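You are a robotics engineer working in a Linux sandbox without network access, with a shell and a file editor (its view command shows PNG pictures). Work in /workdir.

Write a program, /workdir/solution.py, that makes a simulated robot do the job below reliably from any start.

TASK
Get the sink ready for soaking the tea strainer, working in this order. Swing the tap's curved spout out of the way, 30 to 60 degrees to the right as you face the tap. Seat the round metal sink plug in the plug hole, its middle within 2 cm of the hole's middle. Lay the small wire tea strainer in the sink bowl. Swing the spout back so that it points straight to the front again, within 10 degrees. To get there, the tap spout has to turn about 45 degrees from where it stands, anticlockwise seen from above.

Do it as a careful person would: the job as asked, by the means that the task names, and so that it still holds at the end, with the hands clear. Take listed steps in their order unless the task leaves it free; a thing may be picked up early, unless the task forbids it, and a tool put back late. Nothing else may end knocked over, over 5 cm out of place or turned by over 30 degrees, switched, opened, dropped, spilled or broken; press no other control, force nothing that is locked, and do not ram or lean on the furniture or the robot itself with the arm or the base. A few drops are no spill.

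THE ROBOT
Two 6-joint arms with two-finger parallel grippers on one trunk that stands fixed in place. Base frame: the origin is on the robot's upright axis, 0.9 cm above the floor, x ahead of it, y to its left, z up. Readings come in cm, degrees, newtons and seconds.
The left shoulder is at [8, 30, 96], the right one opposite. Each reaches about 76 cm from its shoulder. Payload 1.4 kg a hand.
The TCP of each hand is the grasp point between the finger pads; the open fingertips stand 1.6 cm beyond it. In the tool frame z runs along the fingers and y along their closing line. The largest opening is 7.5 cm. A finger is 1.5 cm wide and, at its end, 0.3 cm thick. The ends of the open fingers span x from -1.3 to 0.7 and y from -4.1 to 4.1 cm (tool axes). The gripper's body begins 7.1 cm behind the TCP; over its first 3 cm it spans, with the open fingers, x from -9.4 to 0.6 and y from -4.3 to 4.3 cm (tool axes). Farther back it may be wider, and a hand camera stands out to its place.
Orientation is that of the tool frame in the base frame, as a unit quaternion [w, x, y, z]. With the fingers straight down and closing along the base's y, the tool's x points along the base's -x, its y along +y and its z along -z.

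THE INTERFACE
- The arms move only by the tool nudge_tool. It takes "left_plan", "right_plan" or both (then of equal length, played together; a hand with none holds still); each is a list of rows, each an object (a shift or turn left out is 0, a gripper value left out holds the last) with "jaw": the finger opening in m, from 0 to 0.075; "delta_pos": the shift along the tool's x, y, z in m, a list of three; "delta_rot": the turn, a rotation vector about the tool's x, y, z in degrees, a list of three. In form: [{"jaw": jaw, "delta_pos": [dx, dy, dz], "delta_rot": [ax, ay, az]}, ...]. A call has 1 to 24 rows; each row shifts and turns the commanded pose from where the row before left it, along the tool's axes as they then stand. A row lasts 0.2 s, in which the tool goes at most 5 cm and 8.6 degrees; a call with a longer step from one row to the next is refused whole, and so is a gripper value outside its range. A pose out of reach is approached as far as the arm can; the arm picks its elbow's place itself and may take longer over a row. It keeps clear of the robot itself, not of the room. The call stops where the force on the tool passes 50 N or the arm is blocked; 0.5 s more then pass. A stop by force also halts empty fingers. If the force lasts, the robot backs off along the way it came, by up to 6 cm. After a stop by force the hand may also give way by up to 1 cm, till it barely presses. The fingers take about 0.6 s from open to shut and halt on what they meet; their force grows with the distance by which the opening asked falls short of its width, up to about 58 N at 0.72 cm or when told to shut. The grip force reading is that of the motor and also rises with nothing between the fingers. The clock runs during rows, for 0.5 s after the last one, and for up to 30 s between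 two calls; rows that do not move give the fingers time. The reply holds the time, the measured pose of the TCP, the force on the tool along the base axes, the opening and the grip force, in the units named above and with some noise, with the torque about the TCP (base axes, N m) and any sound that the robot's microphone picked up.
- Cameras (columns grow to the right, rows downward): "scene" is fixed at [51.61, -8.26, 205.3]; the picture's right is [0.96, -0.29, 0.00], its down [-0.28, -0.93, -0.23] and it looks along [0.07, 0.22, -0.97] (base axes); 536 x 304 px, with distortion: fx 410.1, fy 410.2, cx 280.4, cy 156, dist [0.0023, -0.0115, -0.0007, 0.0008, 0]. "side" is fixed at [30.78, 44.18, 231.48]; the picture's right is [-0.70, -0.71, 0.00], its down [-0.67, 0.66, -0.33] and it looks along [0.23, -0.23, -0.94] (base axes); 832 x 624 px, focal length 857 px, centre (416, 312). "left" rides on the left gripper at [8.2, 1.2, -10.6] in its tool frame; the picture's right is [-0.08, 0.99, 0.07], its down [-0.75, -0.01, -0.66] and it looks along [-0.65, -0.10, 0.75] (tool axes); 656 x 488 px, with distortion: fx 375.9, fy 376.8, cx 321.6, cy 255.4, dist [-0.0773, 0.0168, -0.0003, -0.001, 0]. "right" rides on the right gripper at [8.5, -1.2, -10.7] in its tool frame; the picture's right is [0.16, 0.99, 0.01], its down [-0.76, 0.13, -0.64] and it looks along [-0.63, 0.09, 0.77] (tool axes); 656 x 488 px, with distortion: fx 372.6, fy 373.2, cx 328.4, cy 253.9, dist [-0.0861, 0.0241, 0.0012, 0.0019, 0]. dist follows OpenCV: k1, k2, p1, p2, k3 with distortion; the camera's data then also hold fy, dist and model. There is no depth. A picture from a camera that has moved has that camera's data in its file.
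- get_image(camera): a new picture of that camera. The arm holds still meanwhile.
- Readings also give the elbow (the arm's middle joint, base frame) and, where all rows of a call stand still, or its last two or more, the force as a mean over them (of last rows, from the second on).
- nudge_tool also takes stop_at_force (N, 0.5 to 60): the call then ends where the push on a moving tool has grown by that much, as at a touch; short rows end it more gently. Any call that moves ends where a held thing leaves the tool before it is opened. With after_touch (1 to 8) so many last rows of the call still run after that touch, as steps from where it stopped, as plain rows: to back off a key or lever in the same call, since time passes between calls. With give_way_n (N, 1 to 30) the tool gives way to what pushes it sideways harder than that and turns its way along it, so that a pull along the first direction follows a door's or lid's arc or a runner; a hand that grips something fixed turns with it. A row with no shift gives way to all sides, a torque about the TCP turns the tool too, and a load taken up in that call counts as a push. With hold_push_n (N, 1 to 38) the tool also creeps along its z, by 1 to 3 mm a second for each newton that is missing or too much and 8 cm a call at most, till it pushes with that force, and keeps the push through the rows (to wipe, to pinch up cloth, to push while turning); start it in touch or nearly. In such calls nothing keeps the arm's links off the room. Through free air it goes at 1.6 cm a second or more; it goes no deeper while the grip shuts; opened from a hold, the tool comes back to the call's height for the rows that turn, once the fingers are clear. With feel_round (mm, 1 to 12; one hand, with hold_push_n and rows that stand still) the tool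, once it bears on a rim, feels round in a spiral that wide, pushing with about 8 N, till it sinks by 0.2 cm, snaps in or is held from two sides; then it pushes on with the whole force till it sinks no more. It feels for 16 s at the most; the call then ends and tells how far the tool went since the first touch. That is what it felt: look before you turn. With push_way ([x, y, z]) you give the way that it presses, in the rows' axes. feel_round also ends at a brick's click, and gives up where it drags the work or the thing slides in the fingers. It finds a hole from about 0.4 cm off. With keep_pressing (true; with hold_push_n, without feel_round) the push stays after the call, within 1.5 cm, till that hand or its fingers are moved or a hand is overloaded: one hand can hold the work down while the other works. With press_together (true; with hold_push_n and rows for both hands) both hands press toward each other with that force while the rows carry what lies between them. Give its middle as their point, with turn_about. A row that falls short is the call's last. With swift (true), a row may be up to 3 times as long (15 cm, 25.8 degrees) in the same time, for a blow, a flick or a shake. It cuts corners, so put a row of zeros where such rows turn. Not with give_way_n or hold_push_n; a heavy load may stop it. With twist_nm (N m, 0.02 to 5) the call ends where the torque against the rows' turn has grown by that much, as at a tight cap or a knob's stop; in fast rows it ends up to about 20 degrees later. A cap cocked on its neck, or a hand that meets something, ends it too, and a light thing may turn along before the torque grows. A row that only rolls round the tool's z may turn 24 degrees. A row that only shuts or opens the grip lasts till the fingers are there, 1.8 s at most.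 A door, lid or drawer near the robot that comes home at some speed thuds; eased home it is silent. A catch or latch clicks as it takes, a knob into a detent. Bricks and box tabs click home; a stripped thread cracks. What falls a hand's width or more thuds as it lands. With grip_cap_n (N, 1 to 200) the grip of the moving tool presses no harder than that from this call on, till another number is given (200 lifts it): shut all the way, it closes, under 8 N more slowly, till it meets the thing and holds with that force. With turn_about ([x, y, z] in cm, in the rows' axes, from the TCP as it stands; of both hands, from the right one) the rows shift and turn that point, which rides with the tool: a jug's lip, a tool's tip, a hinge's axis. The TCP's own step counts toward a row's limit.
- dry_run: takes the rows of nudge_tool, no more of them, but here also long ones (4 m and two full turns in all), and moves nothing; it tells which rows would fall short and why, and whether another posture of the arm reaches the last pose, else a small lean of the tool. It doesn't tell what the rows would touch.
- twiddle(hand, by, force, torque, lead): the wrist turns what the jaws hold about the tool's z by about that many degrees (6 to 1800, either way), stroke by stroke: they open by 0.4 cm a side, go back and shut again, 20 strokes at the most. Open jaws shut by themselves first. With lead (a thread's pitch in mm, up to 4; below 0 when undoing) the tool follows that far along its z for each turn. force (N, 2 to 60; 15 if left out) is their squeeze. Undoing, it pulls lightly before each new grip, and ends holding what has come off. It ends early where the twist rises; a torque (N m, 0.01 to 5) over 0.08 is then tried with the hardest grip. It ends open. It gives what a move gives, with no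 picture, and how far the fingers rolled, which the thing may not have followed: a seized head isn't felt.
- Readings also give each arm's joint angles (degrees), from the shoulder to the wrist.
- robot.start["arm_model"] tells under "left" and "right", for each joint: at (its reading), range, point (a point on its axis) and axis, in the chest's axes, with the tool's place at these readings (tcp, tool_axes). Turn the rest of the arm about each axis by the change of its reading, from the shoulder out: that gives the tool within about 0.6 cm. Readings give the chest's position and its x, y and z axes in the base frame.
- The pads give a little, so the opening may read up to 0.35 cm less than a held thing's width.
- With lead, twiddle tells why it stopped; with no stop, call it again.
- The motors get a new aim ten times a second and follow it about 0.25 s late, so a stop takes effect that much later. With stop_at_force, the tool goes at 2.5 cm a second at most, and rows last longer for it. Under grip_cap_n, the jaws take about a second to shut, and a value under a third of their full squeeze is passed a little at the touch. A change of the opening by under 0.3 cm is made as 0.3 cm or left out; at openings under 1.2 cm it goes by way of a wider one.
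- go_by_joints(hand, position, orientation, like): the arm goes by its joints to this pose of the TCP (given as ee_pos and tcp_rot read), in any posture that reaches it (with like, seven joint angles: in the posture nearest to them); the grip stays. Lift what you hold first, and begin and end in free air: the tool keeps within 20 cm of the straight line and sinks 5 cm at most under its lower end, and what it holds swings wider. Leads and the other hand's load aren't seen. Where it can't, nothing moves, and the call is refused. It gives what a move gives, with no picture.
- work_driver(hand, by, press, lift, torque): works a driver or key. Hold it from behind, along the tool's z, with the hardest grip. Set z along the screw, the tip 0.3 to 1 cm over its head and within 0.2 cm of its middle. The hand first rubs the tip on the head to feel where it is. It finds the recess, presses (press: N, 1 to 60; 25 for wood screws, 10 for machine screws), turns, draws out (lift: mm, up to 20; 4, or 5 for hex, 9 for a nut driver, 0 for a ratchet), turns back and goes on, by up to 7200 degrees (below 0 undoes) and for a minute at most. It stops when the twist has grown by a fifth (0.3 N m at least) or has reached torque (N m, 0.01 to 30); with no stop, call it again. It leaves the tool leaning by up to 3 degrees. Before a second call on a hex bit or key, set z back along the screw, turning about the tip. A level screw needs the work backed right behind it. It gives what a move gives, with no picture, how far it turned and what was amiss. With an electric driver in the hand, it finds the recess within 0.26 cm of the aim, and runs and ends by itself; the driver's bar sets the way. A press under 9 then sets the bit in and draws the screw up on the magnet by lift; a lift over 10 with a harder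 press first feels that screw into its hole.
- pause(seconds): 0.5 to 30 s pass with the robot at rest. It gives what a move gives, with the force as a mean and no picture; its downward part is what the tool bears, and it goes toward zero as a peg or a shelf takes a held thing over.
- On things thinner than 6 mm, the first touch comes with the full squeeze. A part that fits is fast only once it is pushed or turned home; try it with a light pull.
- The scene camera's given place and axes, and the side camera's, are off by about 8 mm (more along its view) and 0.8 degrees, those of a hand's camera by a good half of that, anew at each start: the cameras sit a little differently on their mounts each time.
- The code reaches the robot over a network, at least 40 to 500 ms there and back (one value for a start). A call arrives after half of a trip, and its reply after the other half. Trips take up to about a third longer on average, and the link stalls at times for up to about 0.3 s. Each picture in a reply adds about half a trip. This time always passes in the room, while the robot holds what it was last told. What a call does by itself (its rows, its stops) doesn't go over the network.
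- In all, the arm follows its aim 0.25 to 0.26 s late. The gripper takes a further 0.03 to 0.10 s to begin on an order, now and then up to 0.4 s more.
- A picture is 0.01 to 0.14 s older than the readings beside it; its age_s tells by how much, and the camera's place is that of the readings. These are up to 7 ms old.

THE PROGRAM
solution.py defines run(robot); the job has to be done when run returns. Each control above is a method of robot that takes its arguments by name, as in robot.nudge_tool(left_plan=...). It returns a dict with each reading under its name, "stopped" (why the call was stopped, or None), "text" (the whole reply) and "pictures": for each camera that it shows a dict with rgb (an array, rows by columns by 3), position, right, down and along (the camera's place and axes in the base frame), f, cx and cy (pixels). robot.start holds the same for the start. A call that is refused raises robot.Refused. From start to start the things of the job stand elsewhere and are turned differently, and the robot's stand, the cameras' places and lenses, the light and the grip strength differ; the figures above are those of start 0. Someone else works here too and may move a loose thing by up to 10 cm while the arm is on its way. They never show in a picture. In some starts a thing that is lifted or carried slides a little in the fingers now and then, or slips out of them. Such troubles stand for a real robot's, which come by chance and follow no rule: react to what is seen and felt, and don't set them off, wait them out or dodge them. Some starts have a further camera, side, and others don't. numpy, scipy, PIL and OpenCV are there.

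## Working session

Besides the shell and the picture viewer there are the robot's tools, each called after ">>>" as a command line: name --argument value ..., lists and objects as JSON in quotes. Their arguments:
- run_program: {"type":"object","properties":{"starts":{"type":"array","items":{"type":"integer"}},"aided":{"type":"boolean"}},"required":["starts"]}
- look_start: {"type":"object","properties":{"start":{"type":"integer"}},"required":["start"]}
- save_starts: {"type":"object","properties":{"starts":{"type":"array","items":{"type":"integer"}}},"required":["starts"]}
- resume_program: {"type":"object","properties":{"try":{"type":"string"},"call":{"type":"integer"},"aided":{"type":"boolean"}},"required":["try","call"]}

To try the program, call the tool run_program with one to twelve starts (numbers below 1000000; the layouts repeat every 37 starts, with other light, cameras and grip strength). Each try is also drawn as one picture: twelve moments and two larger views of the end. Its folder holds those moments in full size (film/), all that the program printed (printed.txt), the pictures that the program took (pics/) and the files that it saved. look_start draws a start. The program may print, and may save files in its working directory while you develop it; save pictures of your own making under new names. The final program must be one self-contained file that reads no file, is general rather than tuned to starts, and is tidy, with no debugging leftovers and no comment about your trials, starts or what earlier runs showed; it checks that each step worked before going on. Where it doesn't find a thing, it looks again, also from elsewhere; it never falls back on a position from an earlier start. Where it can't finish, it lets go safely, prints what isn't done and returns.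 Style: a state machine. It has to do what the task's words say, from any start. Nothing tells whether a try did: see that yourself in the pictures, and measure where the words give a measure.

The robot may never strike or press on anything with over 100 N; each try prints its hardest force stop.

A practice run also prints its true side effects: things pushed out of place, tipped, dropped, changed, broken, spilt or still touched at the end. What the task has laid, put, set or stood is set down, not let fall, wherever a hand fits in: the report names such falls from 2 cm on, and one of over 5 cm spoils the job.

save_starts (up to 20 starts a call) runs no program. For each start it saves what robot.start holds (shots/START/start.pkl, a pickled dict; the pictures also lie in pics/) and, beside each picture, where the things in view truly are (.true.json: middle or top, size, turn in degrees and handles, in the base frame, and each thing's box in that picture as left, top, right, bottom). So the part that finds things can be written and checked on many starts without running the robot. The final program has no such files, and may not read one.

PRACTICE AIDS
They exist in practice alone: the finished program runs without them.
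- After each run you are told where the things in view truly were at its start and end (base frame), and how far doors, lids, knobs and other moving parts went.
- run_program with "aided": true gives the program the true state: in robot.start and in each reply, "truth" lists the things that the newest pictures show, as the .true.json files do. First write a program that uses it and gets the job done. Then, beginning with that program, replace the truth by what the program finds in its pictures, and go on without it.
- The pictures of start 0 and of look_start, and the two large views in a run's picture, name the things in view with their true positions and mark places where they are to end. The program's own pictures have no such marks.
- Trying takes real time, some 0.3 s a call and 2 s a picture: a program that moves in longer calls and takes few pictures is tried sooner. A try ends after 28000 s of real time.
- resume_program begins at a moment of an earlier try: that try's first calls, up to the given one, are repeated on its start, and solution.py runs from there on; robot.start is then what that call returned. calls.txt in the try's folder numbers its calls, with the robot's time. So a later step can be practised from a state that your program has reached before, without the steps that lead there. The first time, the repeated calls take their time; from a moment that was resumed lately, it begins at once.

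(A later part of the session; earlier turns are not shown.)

>>> run_program --starts '[111,112,113,114,115,116,118,120,126,132,134,146]' --aided true

```text
start 111: the program ran to its end; ended at 28 s after 19 calls; force stops 0; side effects: none; picture: runs/005_start111/film.png
truly, at the start (base frame, cm): tap spout middle [77.9, 24.0, 117.3], turned to 0.0 degrees (shut 0.0, open 60.0); plug middle [70.9, 13.2, 74.5], turned -78.0 degrees; kitchen sink plug hole top [65.2, 23.5, 73.1], turned -88.0 degrees; tea strainer middle [64.6, -8.2, 92.5], turned 19.0 degrees; sink bowl inside top [62.2, 23.3, 73.1], turned -88.0 degrees; sponge middle [44.1, -25.6, 91.7]; dish cloth middle [55.4, -65.0, 90.2], its own corners [[38.2, -50.9, 90.2], [41.3, -81.1, 90.2], [71.6, -78.5, 90.2], [68.5, -48.4, 90.2]], 100% lying open; dish brush middle [62.7, -38.2, 92.1], turned 24.0 degrees; top sink unit drawer middle [58.5, -54.9, 77.8], slid to 0.0 (shut 0.0, open 47.5)
truly, at the end (base frame, cm): tap spout middle [77.9, 24.0, 117.3], turned to 0.0 degrees (shut 0.0, open 60.0); plug middle [70.9, 13.2, 74.5], turned -78.0 degrees; kitchen sink plug hole top [65.2, 23.5, 73.1], turned -88.0 degrees; tea strainer middle [64.6, -8.2, 92.5], turned 19.0 degrees; sink bowl inside top [62.2, 23.3, 73.1], turned -88.0 degrees; washing-up liquid bottle middle [86.7, -22.1, 100.0], turned -128.0 degrees; sponge middle [44.1, -25.6, 91.7]; bottle cap middle [86.7, -22.1, 109.5], turned -128.0 degrees; dish brush middle [62.7, -38.2, 92.1], turned 24.0 degrees; tap lever middle [85.9, 18.3, 97.3], turned to 0.0 degrees (shut 0.0, open 40.0)
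truly, parts that move: tap spout turns from 0 (shut) to 60 (open) degrees: 0 at the start, 0 to 0 on the way, 0 at the end; top sink unit drawer slides from 0 (shut) to 475 (open) mm: 0 at the start, 0 to 0 on the way, 0 at the end; tap lever turns from 0 (shut) to 40 (open) degrees: 0 at the start, 0 to 0 on the way, 0 at the end
  tilt 24

start 112: the program ran to its end; ended at 28 s after 17 calls; force stops 0; side effects: none; picture: runs/005_start112/film.png
truly, at the start (base frame, cm): tap spout middle [76.9, 15.8, 118.8], turned to 0.0 degrees (shut 0.0, open 60.0); plug middle [49.3, 21.9, 75.9], turned 74.0 degrees; kitchen sink plug hole top [64.2, 16.0, 74.6], turned -91.0 degrees; tea strainer middle [60.3, -27.0, 93.9], turned -76.0 degrees; sink bowl inside top [61.2, 16.0, 74.6], turned -91.0 degrees; sponge middle [44.7, -38.6, 93.2]; dish brush middle [56.0, -47.5, 93.5], turned 0.0 degrees; dish cloth middle [49.3, -71.8, 91.6], its own corners [[33.0, -56.8, 91.6], [34.3, -87.0, 91.7], [64.7, -86.2, 91.6], [63.4, -56.0, 91.6]], 100% lying open; top sink unit drawer middle [53.0, -61.8, 79.2], slid to 0.0 (shut 0.0, open 47.5)
truly, at the end (base frame, cm): tap spout middle [76.9, 15.8, 118.8], turned to 0.0 degrees (shut 0.0, open 60.0); plug middle [49.3, 21.9, 75.9], turned 74.0 degrees; kitchen sink plug hole top [64.2, 16.0, 74.6], turned -91.0 degrees; tea strainer middle [60.3, -27.0, 93.9], turned -76.0 degrees; sink bowl inside top [61.2, 16.0, 74.6], turned -91.0 degrees; washing-up liquid bottle middle [75.8, -28.7, 101.5], turned -111.0 degrees; bottle cap middle [75.8, -28.7, 110.9], turned -111.0 degrees; sponge middle [44.7, -38.6, 93.2]; dish brush middle [56.0, -47.5, 93.5], turned 0.0 degrees; tap lever middle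 [84.6, 9.7, 98.7], turned to 0.0 degrees (shut 0.0, open 40.0)
truly, parts that move: tap spout turns from 0 (shut) to 60 (open) degrees: 0 at the start, 0 to 0 on the way, 0 at the end; top sink unit drawer slides from 0 (shut) to 475 (open) mm: 0 at the start, 0 to 0 on the way, 0 at the end; tap lever turns from 0 (shut) to 40 (open) degrees: 0 at the start, 0 to 0 on the way, 0 at the end
no plugnear
  tilt 24

start 113: the program ran to its end; ended at 30 s after 19 calls; force stops 0; side effects: none; picture: runs/005_start113/film.png
truly, at the start (base frame, cm): tap spout middle [83.5, 25.3, 119.2], turned to 0.0 degrees (shut 0.0, open 60.0); plug middle [74.3, 26.3, 76.3], turned 71.0 degrees; kitchen sink plug hole top [70.8, 26.3, 75.0], turned -95.0 degrees; tea strainer middle [65.7, -11.3, 94.3], turned -34.0 degrees; sink bowl inside top [67.8, 26.6, 75.0], turned -95.0 degrees; dish cloth middle [50.1, -60.2, 92.1], its own corners [[34.8, -44.2, 92.1], [34.2, -74.4, 92.1], [64.5, -75.7, 92.1], [65.2, -45.4, 92.1]], 100% lying open; dish brush middle [52.0, -31.3, 94.0], turned 36.0 degrees; sponge middle [45.7, -17.5, 93.6]; top sink unit drawer middle [54.5, -50.6, 79.6], slid to 0.0 (shut 0.0, open 47.5)
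truly, at the end (base frame, cm): tap spout middle [83.5, 25.3, 119.2], turned to 0.0 degrees (shut 0.0, open 60.0); plug middle [74.3, 26.3, 76.3], turned 71.0 degrees; kitchen sink plug hole top [70.8, 26.3, 75.0], turned -95.0 degrees; tea strainer middle [65.7, -11.3, 94.3], turned -34.0 degrees; sink bowl inside top [67.8, 26.6, 75.0], turned -95.0 degrees; sponge middle [45.7, -17.5, 93.6]; washing-up liquid bottle middle [82.6, -24.2, 101.9], turned -127.0 degrees; dish brush middle [52.0, -31.3, 94.0], turned 36.0 degrees; bottle cap middle [82.6, -24.2, 111.3], turned -127.0 degrees; tap lever middle [90.7, 18.7, 99.2], turned to 0.0 degrees (shut 0.0, open 40.0)
truly, parts that move: tap spout turns from 0 (shut) to 60 (open) degrees: 0 at the start, 0 to 0 on the way, 0 at the end; top sink unit drawer slides from 0 (shut) to 475 (open) mm: 0 at the start, 0 to 0 on the way, 0 at the end; tap lever turns from 0 (shut) to 40 (open) degrees: 0 at the start, 0 to 0 on the way, 0 at the end
  tilt 24

start 114: the program ran to its end; ended at 34 s after 17 calls; force stops 0; side effects: none; picture: runs/005_start114/film.png
truly, at the start (base frame, cm): tap spout middle [75.1, -56.3, 117.6], turned to 0.0 degrees (shut 0.0, open 60.0); plug middle [79.6, -33.9, 74.7], turned 170.0 degrees; kitchen sink plug hole top [66.7, -46.6, 73.4], turned -139.0 degrees; tea strainer middle [32.2, -72.9, 92.7], turned -98.0 degrees; sink bowl inside top [64.8, -44.4, 73.4], turned -139.0 degrees; sponge middle [16.8, -68.8, 92.0]; dish brush middle [10.2, -81.0, 92.4], turned -55.0 degrees; washing-up liquid bottle middle [35.2, -88.0, 100.3], turned 172.0 degrees; bottle cap middle [35.2, -88.0, 109.7], turned 172.0 degrees
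truly, at the end (base frame, cm): tap spout middle [75.1, -56.3, 117.6], turned to 0.0 degrees (shut 0.0, open 60.0); plug middle [79.6, -33.9, 74.7], turned 170.0 degrees; kitchen sink plug hole top [66.7, -46.6, 73.4], turned -139.0 degrees; tea strainer middle [32.2, -72.9, 92.7], turned -98.0 degrees; sink bowl inside top [64.8, -44.4, 73.4], turned -139.0 degrees; washing-up liquid bottle middle [35.2, -88.0, 100.3], turned 172.0 degrees; sponge middle [16.8, -68.8, 92.0]; bottle cap middle [35.2, -88.0, 109.7], turned 172.0 degrees; dish brush middle [10.2, -81.0, 92.4], turned -55.0 degrees; funnel middle [15.8, -111.3, 96.6], turned -119.0 degrees; tap lever middle [75.7, -66.0, 97.6], turned to 0.0 degrees (shut 0.0, open 40.0)
truly, parts that move: tap spout turns from 0 (shut) to 60 (open) degrees: 0 at the start, 0 to 0 on the way, 0 at the end; tap lever turns from 0 (shut) to 40 (open) degrees: 0 at the start, 0 to 0 on the way, 0 at the end
no plugnear

start 115: the program ran to its end; ended at 28 s after 19 calls; force stops 0; side effects: none; picture: runs/005_start115/film.png
truly, at the start (base frame, cm): tap spout middle [81.1, 29.2, 118.2], turned to 0.0 degrees (shut 0.0, open 60.0); plug middle [73.5, 35.3, 75.3], turned -30.0 degrees; kitchen sink plug hole top [68.4, 28.2, 74.0], turned -85.0 degrees; tea strainer middle [68.1, -5.4, 93.3], turned 107.0 degrees; sink bowl inside top [65.5, 27.9, 74.0], turned -85.0 degrees; sponge middle [45.9, -19.7, 92.6]; dish brush middle [67.2, -34.1, 92.9], turned -3.0 degrees; top sink unit drawer middle [65.2, -50.4, 78.6], slid to 0.0 (shut 0.0, open 47.5); tap lever middle [89.4, 24.0, 98.2], turned to 0.0 degrees (shut 0.0, open 40.0); dish cloth middle [62.6, -60.7, 91.0], its own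 corners [[44.8, -47.4, 91.1], [49.2, -77.3, 91.1], [79.4, -73.4, 91.1], [74.9, -43.5, 91.1]], 100% lying open
truly, at the end (base frame, cm): tap spout middle [81.1, 29.2, 118.2], turned to 0.0 degrees (shut 0.0, open 60.0); plug middle [73.5, 35.3, 75.3], turned -30.0 degrees; kitchen sink plug hole top [68.4, 28.2, 74.0], turned -85.0 degrees; tea strainer middle [68.1, -5.4, 93.3], turned 107.0 degrees; sink bowl inside top [65.5, 27.9, 74.0], turned -85.0 degrees; washing-up liquid bottle middle [85.0, -21.7, 100.9], turned -50.0 degrees; sponge middle [45.9, -19.7, 92.6]; bottle cap middle [85.0, -21.7, 110.3], turned -50.0 degrees; dish brush middle [67.2, -34.1, 92.9], turned -3.0 degrees; tap lever middle [89.4, 24.0, 98.2], turned to 0.0 degrees (shut 0.0, open 40.0)
truly, parts that move: tap spout turns from 0 (shut) to 60 (open) degrees: 0 at the start, 0 to 0 on the way, 0 at the end; top sink unit drawer slides from 0 (shut) to 475 (open) mm: 0 at the start, 0 to 0 on the way, 0 at the end; tap lever turns from 0 (shut) to 40 (open) degrees: 0 at the start, 0 to 0 on the way, 0 at the end
  tilt 24

start 116: the program ran to its end; ended at 25 s after 18 calls; force stops 0; side effects: none; picture: runs/005_start116/film.png
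truly, at the start (base frame, cm): tap spout middle [40.6, 86.4, 119.0], turned to 0.0 degrees (shut 0.0, open 60.0); plug middle [22.3, 82.3, 76.1], turned -57.0 degrees; kitchen sink plug hole top [32.5, 76.6, 74.8], turned -39.0 degrees; tea strainer middle [50.6, 40.8, 94.2], turned -117.0 degrees; sink bowl inside top [30.6, 74.2, 74.8], turned -39.0 degrees; sponge middle [58.8, 30.8, 93.4]; dish brush middle [69.8, 26.3, 93.8], turned 70.0 degrees
truly, at the end (base frame, cm): tap spout middle [40.6, 86.4, 119.0], turned to 0.0 degrees (shut 0.0, open 60.0); plug middle [22.3, 82.3, 76.1], turned -57.0 degrees; kitchen sink plug hole top [32.5, 76.6, 74.8], turned -39.0 degrees; tea strainer middle [50.6, 40.8, 94.2], turned -117.0 degrees; sink bowl inside top [30.6, 74.2, 74.8], turned -39.0 degrees; sponge middle [58.8, 30.8, 93.4]; dish brush middle [69.8, 26.3, 93.8], turned 70.0 degrees; washing-up liquid bottle middle [81.6, 64.2, 101.7], turned -37.0 degrees; bottle cap middle [81.6, 64.2, 111.1], turned -37.0 degrees
truly, parts that move: tap spout turns from 0 (shut) to 60 (open) degrees: 0 at the start, 0 to 0 on the way, 0 at the end; tap lever turns from 0 (shut) to 40 (open) degrees: 0 at the start, 0 to 0 on the way, 0 at the end

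start 118: the program ran to its end; ended at 22 s after 18 calls; force stops 0; side effects: none; picture: runs/005_start118/film.png
truly, at the start (base frame, cm): tap spout middle [62.6, 70.2, 117.8], turned to 0.0 degrees (shut 0.0, open 60.0); plug middle [56.4, 59.4, 74.9], turned 174.0 degrees; kitchen sink plug hole top [52.9, 62.0, 73.6], turned -50.0 degrees; tea strainer middle [72.6, 24.2, 93.0], turned 130.0 degrees; sink bowl inside top [50.6, 60.0, 73.6], turned -50.0 degrees; sponge middle [66.7, 13.7, 92.2]
truly, at the end (base frame, cm): tap spout middle [62.6, 70.2, 117.8], turned to 0.0 degrees (shut 0.0, open 60.0); plug middle [56.4, 59.4, 74.9], turned 174.0 degrees; kitchen sink plug hole top [52.9, 62.0, 73.6], turned -50.0 degrees; tea strainer middle [72.6, 24.2, 93.0], turned 130.0 degrees; sink bowl inside top [50.6, 60.0, 73.6], turned -50.0 degrees; sponge middle [66.7, 13.7, 92.2]; washing-up liquid bottle middle [93.4, 30.7, 100.5], turned -9.0 degrees; dish brush middle [88.6, 10.0, 92.6], turned 8.0 degrees; bottle cap middle [93.4, 30.7, 109.9], turned -9.0 degrees; top sink unit drawer middle [95.7, -3.9, 78.3], slid to 0.0 (shut 0.0, open 47.5); funnel middle [116.0, 16.1, 96.8], turned -22.0 degrees
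truly, parts that move: tap spout turns from 0 (shut) to 60 (open) degrees: 0 at the start, 0 to 0 on the way, 0 at the end; tap lever turns from 0 (shut) to 40 (open) degrees: 0 at the start, 0 to 0 on the way, 0 at the end; top sink unit drawer slides from 0 (shut) to 475 (open) mm: 0 at the start, 0 to 0 on the way, 0 at the end

start 120: the program ran to its end; ended at 32 s after 19 calls; force stops 0; side effects: none; picture: runs/005_start120/film.png
truly, at the start (base frame, cm): tap spout middle [79.8, 24.1, 118.7], turned to 0.0 degrees (shut 0.0, open 60.0); plug middle [75.7, 32.0, 75.8], turned -153.0 degrees; kitchen sink plug hole top [67.1, 24.7, 74.5], turned -93.0 degrees; tea strainer middle [60.2, -13.9, 93.8], turned -52.0 degrees; sink bowl inside top [64.1, 24.9, 74.5], turned -93.0 degrees; sponge middle [39.7, -23.4, 93.1]; dish cloth middle [49.3, -62.5, 91.5], its own corners [[33.4, -46.9, 91.5], [33.8, -77.2, 91.6], [64.2, -77.4, 91.5], [63.8, -47.2, 91.5]], 100% lying open; dish brush middle [56.6, -34.8, 93.4], turned -2.0 degrees; top sink unit drawer middle [53.3, -52.7, 79.1], slid to 0.0 (shut 0.0, open 47.5)
truly, at the end (base frame, cm): tap spout middle [79.8, 24.1, 118.7], turned to 0.0 degrees (shut 0.0, open 60.0); plug middle [75.7, 32.0, 75.8], turned -153.0 degrees; kitchen sink plug hole top [67.1, 24.7, 74.5], turned -93.0 degrees; tea strainer middle [60.2, -13.9, 93.8], turned -52.0 degrees; sink bowl inside top [64.1, 24.9, 74.5], turned -93.0 degrees; dish brush middle [56.6, -34.8, 93.4], turned -2.0 degrees; sponge middle [39.7, -23.4, 93.1]; washing-up liquid bottle middle [83.1, -28.8, 101.4], turned -125.0 degrees; bottle cap middle [83.1, -28.8, 110.8], turned -125.0 degrees; tap lever middle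 [87.3, 17.7, 98.6], turned to 0.0 degrees (shut 0.0, open 40.0)
truly, parts that move: tap spout turns from 0 (shut) to 60 (open) degrees: 0 at the start, 0 to 0 on the way, 0 at the end; top sink unit drawer slides from 0 (shut) to 475 (open) mm: 0 at the start, 0 to 0 on the way, 0 at the end; tap lever turns from 0 (shut) to 40 (open) degrees: 0 at the start, 0 to 0 on the way, 0 at the end
  tilt 24

start 126: the program ran to its end; ended at 41 s after 19 calls; force stops 0; side effects: none; picture: runs/005_start126/film.png
truly, at the start (base frame, cm): tap spout middle [79.8, 20.5, 118.5], turned to 0.0 degrees (shut 0.0, open 60.0); plug middle [52.2, 36.5, 75.7], turned -114.0 degrees; kitchen sink plug hole top [67.1, 20.1, 74.3], turned -88.0 degrees; tea strainer middle [64.4, -23.1, 93.7], turned 23.0 degrees; sink bowl inside top [64.1, 20.0, 74.3], turned -88.0 degrees; sponge middle [45.9, -30.1, 92.9]; dish brush middle [56.8, -39.3, 93.3], turned 22.0 degrees; dish cloth middle [56.4, -68.2, 91.4], its own corners [[39.4, -54.0, 91.4], [42.2, -84.2, 91.4], [72.5, -81.9, 91.4], [69.7, -51.8, 91.4]], 100% lying open
truly, at the end (base frame, cm): tap spout middle [79.8, 20.5, 118.5], turned to 0.0 degrees (shut 0.0, open 60.0); plug middle [54.9, 29.9, 75.7], turned -114.0 degrees; kitchen sink plug hole top [67.1, 20.1, 74.3], turned -88.0 degrees; tea strainer middle [64.4, -23.1, 93.7], turned 23.0 degrees; sink bowl inside top [64.1, 20.0, 74.3], turned -88.0 degrees; dish brush middle [56.8, -39.3, 93.3], turned 22.0 degrees; sponge middle [45.9, -30.1, 92.9]; washing-up liquid bottle middle [86.7, -23.7, 101.2], turned -43.0 degrees; bottle cap middle [86.7, -23.7, 110.7], turned -43.0 degrees; funnel middle [85.1, -60.2,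 97.6], turned -68.0 degrees; tap lever middle [87.7, 14.8, 98.5], turned to 0.0 degrees (shut 0.0, open 40.0)
truly, parts that move: tap spout turns from 0 (shut) to 60 (open) degrees: 0 at the start, 0 to 0 on the way, 0 at the end; tap lever turns from 0 (shut) to 40 (open) degrees: 0 at the start, 0 to 0 on the way, 0 at the end; left sink unit sink cupboard door turns from 0 (shut) to 94 (open) degrees: 0 at the start, 0 to 0 on the way, 0 at the end; top sink unit drawer slides from 0 (shut) to 475 (open) mm: 0 at the start, 0 to 0 on the way, 0 at the end
  tilt 24

start 132: the program ran to its end; ended at 29 s after 19 calls; force stops 0; side effects: none; picture: runs/005_start132/film.png
truly, at the start (base frame, cm): tap spout middle [77.1, 13.6, 118.2], turned to 0.0 degrees (shut 0.0, open 60.0); plug middle [62.6, 12.6, 75.3], turned -91.0 degrees; kitchen sink plug hole top [64.4, 13.8, 74.0], turned -91.0 degrees; tea strainer middle [55.3, -19.0, 93.3], turned -154.0 degrees; sink bowl inside top [61.4, 13.9, 74.0], turned -91.0 degrees; sponge middle [40.2, -34.8, 92.6]; dish brush middle [56.2, -44.9, 92.9], turned 12.0 degrees; dish cloth middle [49.1, -73.8, 91.0], its own corners [[32.8, -58.7, 91.1], [34.0, -89.0, 91.1], [64.4, -88.3, 91.1], [63.2, -58.1, 91.1]], 100% lying open; top sink unit drawer middle [52.8, -63.9, 78.6], slid to 0.0 (shut 0.0, open 47.5)
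truly, at the end (base frame, cm): tap spout middle [77.1, 13.6, 118.2], turned to 0.0 degrees (shut 0.0, open 60.0); plug middle [62.6, 12.6, 75.3], turned -91.0 degrees; kitchen sink plug hole top [64.4, 13.8, 74.0], turned -91.0 degrees; tea strainer middle [55.3, -19.0, 93.3], turned -154.0 degrees; sink bowl inside top [61.4, 13.9, 74.0], turned -91.0 degrees; sponge middle [40.2, -34.8, 92.6]; dish brush middle [56.2, -44.9, 92.9], turned 12.0 degrees; washing-up liquid bottle middle [75.6, -37.9, 100.9], turned -126.0 degrees; bottle cap middle [75.6, -37.9, 110.3], turned -126.0 degrees; tap lever middle [84.8, 7.4, 98.2], turned to 0.0 degrees (shut 0.0, open 40.0)
truly, parts that move: tap spout turns from 0 (shut) to 60 (open) degrees: 0 at the start, 0 to 0 on the way, 0 at the end; top sink unit drawer slides from 0 (shut) to 475 (open) mm: 0 at the start, 0 to 0 on the way, 0 at the end; tap lever turns from 0 (shut) to 40 (open) degrees: 0 at the start, 0 to 0 on the way, 0 at the end
  tilt 24

start 134: the program ran to its end; ended at 23 s after 18 calls; force stops 0; side effects: none; picture: runs/005_start134/film.png
truly, at the start (base frame, cm): tap spout middle [58.1, 73.2, 118.8], turned to 0.0 degrees (shut 0.0, open 60.0); plug middle [45.3, 65.6, 75.9], turned -93.0 degrees; kitchen sink plug hole top [48.2, 65.3, 74.5], turned -51.0 degrees; tea strainer middle [73.3, 35.4, 93.9], turned -8.0 degrees; sink bowl inside top [45.8, 63.4, 74.5], turned -51.0 degrees
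truly, at the end (base frame, cm): tap spout middle [58.1, 73.2, 118.8], turned to 0.0 degrees (shut 0.0, open 60.0); plug middle [45.3, 65.6, 75.9], turned -93.0 degrees; kitchen sink plug hole top [48.2, 65.3, 74.5], turned -51.0 degrees; tea strainer middle [73.3, 35.4, 93.9], turned -8.0 degrees; sink bowl inside top [45.8, 63.4, 74.5], turned -51.0 degrees; washing-up liquid bottle middle [94.3, 41.8, 101.4], turned -21.0 degrees; bottle cap middle [94.3, 41.8, 110.9], turned -21.0 degrees; dish brush middle [71.8, 8.9, 93.5], turned 43.0 degrees; sponge middle [59.2, 13.7, 93.2]; tap lever middle [67.9, 73.5, 98.7], turned to 0.0 degrees (shut 0.0, open 40.0); funnel middle [110.9, 12.0, 97.8], turned -31.0 degrees
truly, parts that move: tap spout turns from 0 (shut) to 60 (open) degrees: 0 at the start, 0 to 0 on the way, 0 at the end; tap lever turns from 0 (shut) to 40 (open) degrees: 0 at the start, 0 to 0 on the way, 0 at the end

start 146: the program ran to its end; ended at 32 s after 18 calls; force stops 0; side effects: none; picture: runs/005_start146/film.png
truly, at the start (base frame, cm): tap spout middle [77.7, 37.5, 118.8], turned to 0.0 degrees (shut 0.0, open 60.0); plug middle [49.2, 54.0, 75.9], turned 12.0 degrees; kitchen sink plug hole top [65.0, 37.7, 74.6], turned -91.0 degrees; tea strainer middle [65.0, 2.6, 93.9], turned 151.0 degrees; sink bowl inside top [62.0, 37.7, 74.6], turned -91.0 degrees; dish cloth middle [50.3, -50.1, 91.7], its own corners [[33.9, -35.1, 91.7], [35.3, -65.4, 91.7], [65.7, -64.5, 91.7], [64.3, -34.3, 91.7]], 100% lying open; top sink unit drawer middle [54.0, -40.2, 79.2], slid to 0.0 (shut 0.0, open 47.5); sponge middle [46.0, -9.8, 93.2]
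truly, at the end (base frame, cm): tap spout middle [77.7, 37.5, 118.8], turned to 0.0 degrees (shut 0.0, open 60.0); plug middle [51.6, 46.9, 75.9], turned 13.0 degrees; kitchen sink plug hole top [65.0, 37.7, 74.6], turned -91.0 degrees; tea strainer middle [65.0, 2.6, 93.9], turned 151.0 degrees; sink bowl inside top [62.0, 37.7, 74.6], turned -91.0 degrees; washing-up liquid bottle middle [82.9, -8.2, 101.5], turned -75.0 degrees; dish brush middle [57.5, -20.0, 93.6], turned 22.0 degrees; sponge middle [46.0, -9.8, 93.2]; bottle cap middle [82.9, -8.2, 110.9], turned -75.0 degrees; dish cloth middle [50.3, -50.1, 91.7], its own corners [[33.9, -35.1, 91.7], [35.3, -65.4, 91.7], [65.7, -64.5, 91.7], [64.3, -34.3, 91.7]], 100% lying open; tap lever middle [85.4, 31.4, 98.8], turned to 0.0 degrees (shut 0.0, open 40.0); top sink unit drawer middle [54.0, -40.2, 79.2], slid to 0.0 (shut 0.0, open 47.5)
truly, parts that move: tap spout turns from 0 (shut) to 60 (open) degrees: 0 at the start, 0 to 0 on the way, 0 at the end; top sink unit drawer slides from 0 (shut) to 475 (open) mm: 0 at the start, 0 to 0 on the way, 0 at the end; tap lever turns from 0 (shut) to 40 (open) degrees: 0 at the start, 0 to 0 on the way, 0 at the end; left sink unit sink cupboard door turns from 0 (shut) to 94 (open) degrees: 0 at the start, 0 to 0 on the way, 0 at the end
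```

```bash
cd /workdir && ls -la . src runs && wc -l src/*.py && cat src/a_geom.py src/b_view.py
```

```text
.:
total 104
drwxr-xr-x  8 agent agent  4096 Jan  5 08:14 .
drwxr-xr-x 22 root  root   4096 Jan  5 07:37 ..
-rw-r--r--  1 agent agent   500 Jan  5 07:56 data.py
-rw-r--r--  1 agent agent   983 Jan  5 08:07 dev.py
-rw-r--r--  1 agent agent   820 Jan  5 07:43 mont.py
drwxr-xr-x  2 agent agent  4096 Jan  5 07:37 pics
drwxr-xr-x 16 agent agent  4096 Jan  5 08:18 runs
drwxr-xr-x 42 agent agent  4096 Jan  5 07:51 shots
-rw-r--r--  1 agent agent   435 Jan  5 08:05 showlog.py
-rw-r--r--  1 agent agent 37972 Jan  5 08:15 solution.py
drwxr-xr-x  2 agent agent  4096 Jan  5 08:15 src
drwxr-xr-x  3 agent agent  4096 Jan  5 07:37 start0
-rw-r--r--  1 agent agent  2479 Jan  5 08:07 t1.py
-rw-r--r--  1 agent agent   797 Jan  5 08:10 t2.py
-rw-r--r--  1 agent agent  1034 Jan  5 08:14 t3.py
drwxr-xr-x  2 agent agent  4096 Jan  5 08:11 tmp

runs:
total 64
drwxr-xr-x 16 agent agent 4096 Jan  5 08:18 .
drwxr-xr-x  8 agent agent 4096 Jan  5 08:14 ..
drwxr-xr-x  4 agent agent 4096 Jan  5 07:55 003_start13
drwxr-xr-x  4 agent agent 4096 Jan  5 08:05 004_start13
drwxr-xr-x  4 agent agent 4096 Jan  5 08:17 005_start111
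drwxr-xr-x  4 agent agent 4096 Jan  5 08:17 005_start112
drwxr-xr-x  4 agent agent 4096 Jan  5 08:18 005_start113
drwxr-xr-x  4 agent agent 4096 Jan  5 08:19 005_start114
drwxr-xr-x  4 agent agent 4096 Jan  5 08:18 005_start115
drwxr-xr-x  4 agent agent 4096 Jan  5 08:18 005_start116
drwxr-xr-x  4 agent agent 4096 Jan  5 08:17 005_start118
drwxr-xr-x  4 agent agent 4096 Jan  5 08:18 005_start120
drwxr-xr-x  4 agent agent 4096 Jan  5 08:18 005_start126
drwxr-xr-x  4 agent agent 4096 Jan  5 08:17 005_start132
drwxr-xr-x  4 agent agent 4096 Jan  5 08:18 005_start134
drwxr-xr-x  4 agent agent 4096 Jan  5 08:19 005_start146

src:
total 64
drwxr-xr-x 2 agent agent 4096 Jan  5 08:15 .
drwxr-xr-x 8 agent agent 4096 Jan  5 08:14 ..
-rw-r--r-- 1 agent agent 5477 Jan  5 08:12 a_geom.py
-rw-r--r-- 1 agent agent 9856 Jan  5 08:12 b_view.py
-rw-r--r-- 1 agent agent 3928 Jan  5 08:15 c_room.py
-rw-r--r-- 1 agent agent 9025 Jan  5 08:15 d_arm.py
-rw-r--r-- 1 agent agent 6223 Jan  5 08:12 e_find.py
-rw-r--r-- 1 agent agent 1030 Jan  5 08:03 x1.py
-rw-r--r-- 1 agent agent 1760 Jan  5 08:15 x2.py
-rw-r--r-- 1 agent agent 1703 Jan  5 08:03 x_common.py
  132 src/a_geom.py
  182 src/b_view.py
   77 src/c_room.py
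  186 src/d_arm.py
  117 src/e_find.py
   23 src/x1.py
   32 src/x2.py
   30 src/x_common.py
  779 total
import cv2
import numpy as np
from scipy import ndimage, optimize
from scipy.sparse import csgraph
from scipy.spatial.transform import Rotation


# ---------------------------------------------------------------- geometry (cm, radians)

def unit(v):
    v = np.asarray(v, float)
    return v / np.maximum(np.linalg.norm(v, axis=-1, keepdims=True), 1e-12)


def turn(axis, angle):
    """Rotation matrices about one axis, for one angle or many."""
    return Rotation.from_rotvec(np.multiply.outer(angle, unit(axis))).as_matrix()


def pose(rot=np.eye(3), pos=(0, 0, 0)):
    rot, pos = np.asarray(rot, float), np.asarray(pos, float)
    out = np.zeros(np.broadcast_shapes(rot.shape[:-2], pos.shape[:-1]) + (4, 4))
    out[..., :3, :3], out[..., :3, 3], out[..., 3, 3] = rot, pos, 1
    return out


def inverse(frame):
    return np.linalg.inv(frame)


def carry(frame, points):
    return np.asarray(points, float) @ frame[:3, :3].T + frame[:3, 3]


def shifted(frame, by):
    return pose(frame[..., :3, :3], frame[..., :3, 3] + np.asarray(by, float))


def rotvec(rot):
    return Rotation.from_matrix(rot).as_rotvec()


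def small_pose(six):
    return pose(Rotation.from_rotvec(six[..., 3:]).as_matrix(), six[..., :3])


def between(first, last, shares):
    """Poses on the straight way from one pose to another."""
    shares = np.asarray(shares, float)[:, None]
    swing = rotvec(first[:3, :3].T @ last[:3, :3])
    rots = first[:3, :3] @ Rotation.from_rotvec(shares * swing).as_matrix()
    return pose(rots, first[:3, 3] + shares * (last[:3, 3] - first[:3, 3]))


def gap(first, last):
    """Distance (cm) and angle (degrees) between two poses."""
    return (np.linalg.norm(last[:3, 3] - first[:3, 3]),
            np.degrees(np.linalg.norm(rotvec(first[:3, :3].T @ last[:3, :3]))))


def grid(*axes):
    return np.stack([a.ravel() for a in np.meshgrid(*axes, indexing="ij")], 1).astype(float)


X, Y, Z = np.eye(3)


class Kinematics:
    """One arm: a yaw, three pitches, a wrist yaw and a roll, read from the robot's own arm model."""

    USED = [0, 1, 3, 4, 5, 6]

    def __init__(self, model, chest):
        self.at = np.radians(model["at"])[self.USED]
        self.limits = np.radians(model["range"])[self.USED]
        self.axes = unit(np.array(model["axis"])[self.USED])
        self.points = np.array(model["point"])[self.USED] + chest
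        tool_rot = Rotation.from_matrix(np.array(model["tool_axes"]).T).as_matrix()
        self.tool = pose(tool_rot, np.array(model["tcp"]) + chest)
        foot, shoulder, elbow, wrist, yaw_point, roll_point = self.points
        centre = roll_point + self.axes[5] * ((yaw_point - roll_point) @ self.axes[5])
        self.foot = foot
        self.centre_in_tool = carry(inverse(self.tool), centre)
        ahead = np.cross(self.axes[1], Z)
        self.heading = np.arctan2(ahead[1], ahead[0])
        self.shoulder = np.array([(shoulder - foot) @ ahead, shoulder[2]])
        spans = np.array([elbow - shoulder, wrist - elbow, centre - wrist])
        self.lengths = np.hypot(spans @ ahead, spans[:, 2])
        self.pitches = np.arctan2(spans @ ahead, spans[:, 2]) % (2 * np.pi)

    def links(self, joints):
        """How each link has moved from the model's posture: (postures, 6, 4, 4)."""
        joints = np.atleast_2d(joints)
        frames, frame = [], np.eye(4)
        for k in range(6):
            rot = turn(self.axes[k], joints[:, k] - self.at[k])
            frame = frame @ pose(rot, self.points[k] - rot @ self.points[k])
            frames.append(frame)
        return np.stack(frames, 1)

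    def forward(self, joints):
        return self.links(joints)[:, 5] @ self.tool

    def solve(self, tools):
        """Elbow-up joints for tool poses, and the room left to the joints' limits (below 0: out of reach)."""
        tools = tools.reshape(-1, 4, 4)
        rot = tools[:, :3, :3]
        centre = rot @ self.centre_in_tool + tools[:, :3, 3]
        ahead = unit((centre - self.foot) * [1, 1, 0])
        hand = np.arctan2((rot[:, :, 2] * ahead).sum(1), rot[:, 2, 2])
        upper, fore, last = self.lengths
        out = ((centre - self.foot) * ahead).sum(1) - self.shoulder[0] - last * np.sin(hand)
        up = centre[:, 2] - self.shoulder[1] - last * np.cos(hand)
        span = np.hypot(out, up)
        bend = np.arccos(np.clip((span ** 2 - upper ** 2 - fore ** 2) / (2 * upper * fore), -1, 1))
        first = np.arctan2(out, up) - np.arctan2(fore * np.sin(bend), upper + fore * np.cos(bend))
        pitches = np.stack([first, first + bend, hand], 1) - self.pitches
        change = np.zeros((len(tools), 6))
        change[:, 0] = (np.arctan2(ahead[:, 1], ahead[:, 0]) - self.heading) * self.axes[0, 2]
        change[:, 1:4] = np.diff(pitches, axis=1, prepend=0)
        arm = turn(self.axes[0], change[:, 0]) @ turn(self.axes[1], pitches[:, 2])
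        rest = arm.transpose(0, 2, 1) @ rot @ self.tool[:3, :3].T
        for k, probe in ((4, self.axes[5]), (5, self.axes[4])):
            moved = rest @ probe
            change[:, k] = np.arctan2(moved @ np.cross(self.axes[k], probe), moved @ probe)
            rest = turn(self.axes[k], -change[:, k]) @ rest
        middle = self.limits.mean(1)
        joints = (self.at + change - middle + np.pi) % (2 * np.pi) - np.pi + middle
        return joints, np.where(span < upper + fore, self.room(joints), -1.0)

    def room(self, joints):
        return np.minimum(joints - self.limits[:, 0], self.limits[:, 1] - joints).min(-1)


# ---------------------------------------------------------------- pictures

class View:
    """A picture with its lens; frame takes the camera's axes (right, down, along) to the world's."""

    def __init__(self, picture):
        self.rgb = np.ascontiguousarray(picture["rgb"], np.uint8)
        self.height, self.width = self.rgb.shape[:2]
        axes = np.array([picture["right"], picture["down"], picture["along"]], float).T
        self.frame = pose(Rotation.from_matrix(axes).as_matrix(), picture["position"])
        self.focal = np.array([picture["f"], picture.get("fy", picture["f"])], float)
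        self.centre = np.array([picture["cx"], picture["cy"]], float)
        self.dist = np.array(picture.get("dist", np.zeros(5)), float)

    def project(self, points, frame=None):
        """Pixels of world points; those far out of view land off the picture."""
        frame = self.frame if frame is None else frame
        local = (np.asarray(points, float) - frame[:3, 3]) @ frame[:3, :3]
        depth = np.maximum(local[..., 2], 1e-3)
        x, y = local[..., 0] / depth, local[..., 1] / depth
        k1, k2, p1, p2, k3 = self.dist
        r2 = np.minimum(x * x + y * y, 3.0)
        gain = 1 + r2 * (k1 + r2 * (k2 + r2 * k3))
        near = r2 < 3.0
        u = x * gain + near * (2 * p1 * x * y + p2 * (r2 + 2 * x * x))
        v = y * gain + near * (p1 * (r2 + 2 * y * y) + 2 * p2 * x * y)
        return np.clip(np.stack([u, v], -1) * self.focal + self.centre, -2e4, 2e4)

    def rays(self, pixels, frame=None):
        frame = self.frame if frame is None else frame
        pixels = np.asarray(pixels, float)
        flat = ((pixels - self.centre) / self.focal).reshape(-1, 1, 2)
        flat = cv2.undistortPoints(flat, np.eye(3), self.dist).reshape(pixels.shape)
        return unit(np.concatenate([flat, np.ones_like(flat[..., :1])], -1)) @ frame[:3, :3].T

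    def on_level(self, pixels, height, frame=None):
        """Where the pixels' rays meet a level plane."""
        eye = (self.frame if frame is None else frame)[:3, 3]
        rays = self.rays(pixels, frame)
        return eye + rays * ((height - eye[2]) / np.minimum(rays[..., 2:], -1e-3))

    def inside(self, pixels, border=2):
        return ((pixels[..., 0] >= border) & (pixels[..., 0] <= self.width - 1 - border)
                & (pixels[..., 1] >= border) & (pixels[..., 1] <= self.height - 1 - border))


def sample(image, pixels):
    """Bilinear values of an image at any array of pixels; zero outside."""
    flat = np.asarray(pixels, np.float32).reshape(-1, 2)
    padded = np.zeros((-(-max(len(flat), 1) // 1024) * 1024, 2), np.float32)
    padded[:len(flat)] = flat
    values = cv2.remap(image, padded.reshape(-1, 1024, 2), None, cv2.INTER_LINEAR)
    return values.reshape((-1,) + image.shape[2:])[:len(flat)].reshape(np.shape(pixels)[:-1] + image.shape[2:])


def blur(image, sigma):
    return cv2.GaussianBlur(image, (0, 0), sigma) if sigma else image


def strokes(*lines):
    """An outline: rows of a point and the direction of its line."""
    return np.concatenate([np.c_[line, unit(np.gradient(line, axis=0))] for line in lines])


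def circle(radius, height, count=72, centre=(0, 0, 0), span=(0, 2 * np.pi)):
    angles = span[0] + (span[1] - span[0]) * (np.arange(count) + 0.5) / count
    return np.c_[radius * np.cos(angles), radius * np.sin(angles), np.full(count, height)] + centre


def tube_sides(line, radius, eye):
    """The two silhouettes of a tube round a line, as seen from eye."""
    sideways = unit(np.cross(np.gradient(line, axis=0), line - eye))
    return line + radius * sideways, line - radius * sideways


def moved(frame, outline):
    return np.c_[carry(frame, outline[:, :3]), outline[:, 3:] @ frame[:3, :3].T]


class Edges:
    """The directions of a picture's edges, free of brightness and colour, for matching outlines."""

    def __init__(self, view, hidden=None):
        self.view = view
        self.open = np.ones(view.rgb.shape[:2], np.float32) if hidden is None else np.float32(~hidden)
        image = blur(np.log(view.rgb.astype(np.float32) + 25), 0.7)
        gx, gy = cv2.Scharr(image, -1, 1, 0) / 32, cv2.Scharr(image, -1, 0, 1) / 32
        energy = (gx * gx + gy * gy).sum(2)
        doubled = np.dstack([(gx * gx - gy * gy).sum(2), 2 * (gx * gy).sum(2)])
        grain = np.percentile(blur(energy, 2)[self.open > 0], 15)
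        field = doubled * (self.open / (0.5 * energy + blur(energy, 2.5) + 3 * grain + 1e-4))[..., None]
        self.fields = {0: field - blur(field, 9) * self.open[..., None]}
        scatter = blur(energy, 2) - np.linalg.norm(blur(doubled, 2), axis=2)
        self.speckle = scatter / (scatter + 0.1 * blur(energy, 2) + 4 * grain + 1e-4)

    def field(self, soft):
        if soft not in self.fields:
            self.fields[soft] = blur(self.fields[0], soft) * np.float32(np.hypot(soft, 1.2) / 1.2)
        return self.fields[soft]

    def trace(self, outline, frames):
        """Pixels and unit normals of an outline that stands at frames."""
        rots = np.swapaxes(frames[..., :3, :3], -1, -2)
        points = outline[:, :3] @ rots + frames[..., None, :3, 3]
        pixels = self.view.project(points)
        along = unit(self.view.project(points + 0.02 * outline[:, 3:] @ rots) - pixels)
        return pixels, along[..., ::-1] * (1, -1)

    def response(self, pixels, normals, soft=0):
        found = sample(self.field(soft), pixels)
        nx, ny = normals[..., 0], normals[..., 1]
        return found[..., 0] * (nx * nx - ny * ny) + found[..., 1] * 2 * nx * ny

    def match(self, outline, frames, soft=0):
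        """How well an outline lies on edges at each of the frames: 0 by chance, about 1 at best."""
        frames = frames.reshape(-1, 4, 4)
        if not len(outline):
            return np.zeros(len(frames))
        parts = np.array_split(frames, 1 + len(frames) * len(outline) // 100000)
        return np.concatenate([self.response(*self.trace(outline, part), soft).mean(1) for part in parts])

    def shown(self, outline, frame, spacing=0.0):
        """The part of an outline that is in the picture and not behind the hand, thinned to a spacing in pixels."""
        pixels = self.view.project(carry(frame, outline[:, :3]))
        keep = self.view.inside(pixels) & (sample(self.open, pixels) > 0.5)
        outline, pixels = outline[keep], pixels[keep]
        if spacing and len(outline):
            run = np.cumsum(np.minimum(np.linalg.norm(np.diff(pixels, axis=0, prepend=0), axis=1), spacing))
            outline = outline[np.diff(run // spacing, prepend=-1) > 0]
        return outline

    def settle(self, outline, place, spread, start=None, reaches=(4, 3, 2, 2, 1.5, 1.5, 1.2, 1.2)):
        """Draws an outline onto the nearest edges. place turns parameters into its frame; spread is their prior."""
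        spread = np.asarray(spread, float)
        values = np.zeros(len(spread)) if start is None else np.array(start, float)
        if len(outline) < 10:
            return values
        for reach in reaches:
            pixels, normals = self.trace(outline, place(values))
            offsets = np.arange(-2.5 * reach, 2.5 * reach + 0.01, 0.5)
            profile = self.response(pixels[:, None] + offsets[:, None] * normals[:, None], normals[:, None])
            profile = np.minimum(profile, ndimage.uniform_filter1d(profile, 5, axis=0))
            pull = np.maximum(profile, 0) ** 3 * np.exp(-0.5 * (offsets / reach) ** 2)
            miss = pull @ offsets / (pull.sum(1) + 1e-9)
            trust = pull.sum(1) / (pull.sum(1) + 0.25) / reach ** 2
            slopes = self.slopes(outline, place, spread, values)
            normal = slopes.T * trust @ slopes + np.eye(len(spread))
            values += 1.3 * spread * np.linalg.solve(normal, slopes.T * trust @ miss - values / spread)
        return values

    def search(self, outline, place, spread, seeds=None, softs=(6, 4, 2.5, 1.5), bonus=None, width=20):
        """Finds an outline from coarse to fine, following several guesses; gives the best parameters and score."""
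        spread, random = np.asarray(spread, float), np.random.default_rng(0)
        if len(outline) < 20:
            return 0 * spread, 0.0

        def score(trials, soft, part):
            frames = place(trials)
            return (self.match(part, frames, soft) - 0.002 * ((trials / spread) ** 2).sum(1)
                    + (bonus(frames, max(soft, 1.5)) if bonus else 0))

        trials = random.normal(0, spread, (200 * width, len(spread))) if seeds is None else seeds
        slopes = self.slopes(outline, place, spread, 0 * spread)
        sparse = outline[::1 + len(outline) // 150]
        for soft in softs:
            scatter = np.linalg.cholesky(inverse(slopes.T @ slopes / len(slopes) / (0.5 * soft) ** 2
                                                 + 4 * np.eye(len(spread))))
            kept = trials[best_apart(trials / spread @ inverse(scatter).T, score(trials, soft, sparse), 1.5, width)]
            steps = random.normal(0, 1, (len(kept), 60, len(spread))) @ scatter.T * spread
            trials = np.r_[kept, (kept[:, None] + steps).reshape(-1, len(spread))]
        kept = trials[best_apart(trials / spread @ inverse(scatter).T, score(trials, 1, sparse), 2, 5)]
        fits = np.array([self.settle(outline, place, spread, start, (2.5, 2, 2, 1.5, 1.5, 1.2, 1.2)) for start in kept])
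        scores = score(fits, 0, outline)
        return fits[scores.argmax()], scores.max()

    def slopes(self, outline, place, spread, values):
        """How far each point of an outline moves across its line, in pixels, for one spread of each parameter."""
        pixels, normals = self.trace(outline, place(values))
        nudged = self.trace(outline, place(values + 0.01 * np.diag(spread)))[0]
        return ((nudged - pixels) * normals).sum(2).T * 100
```

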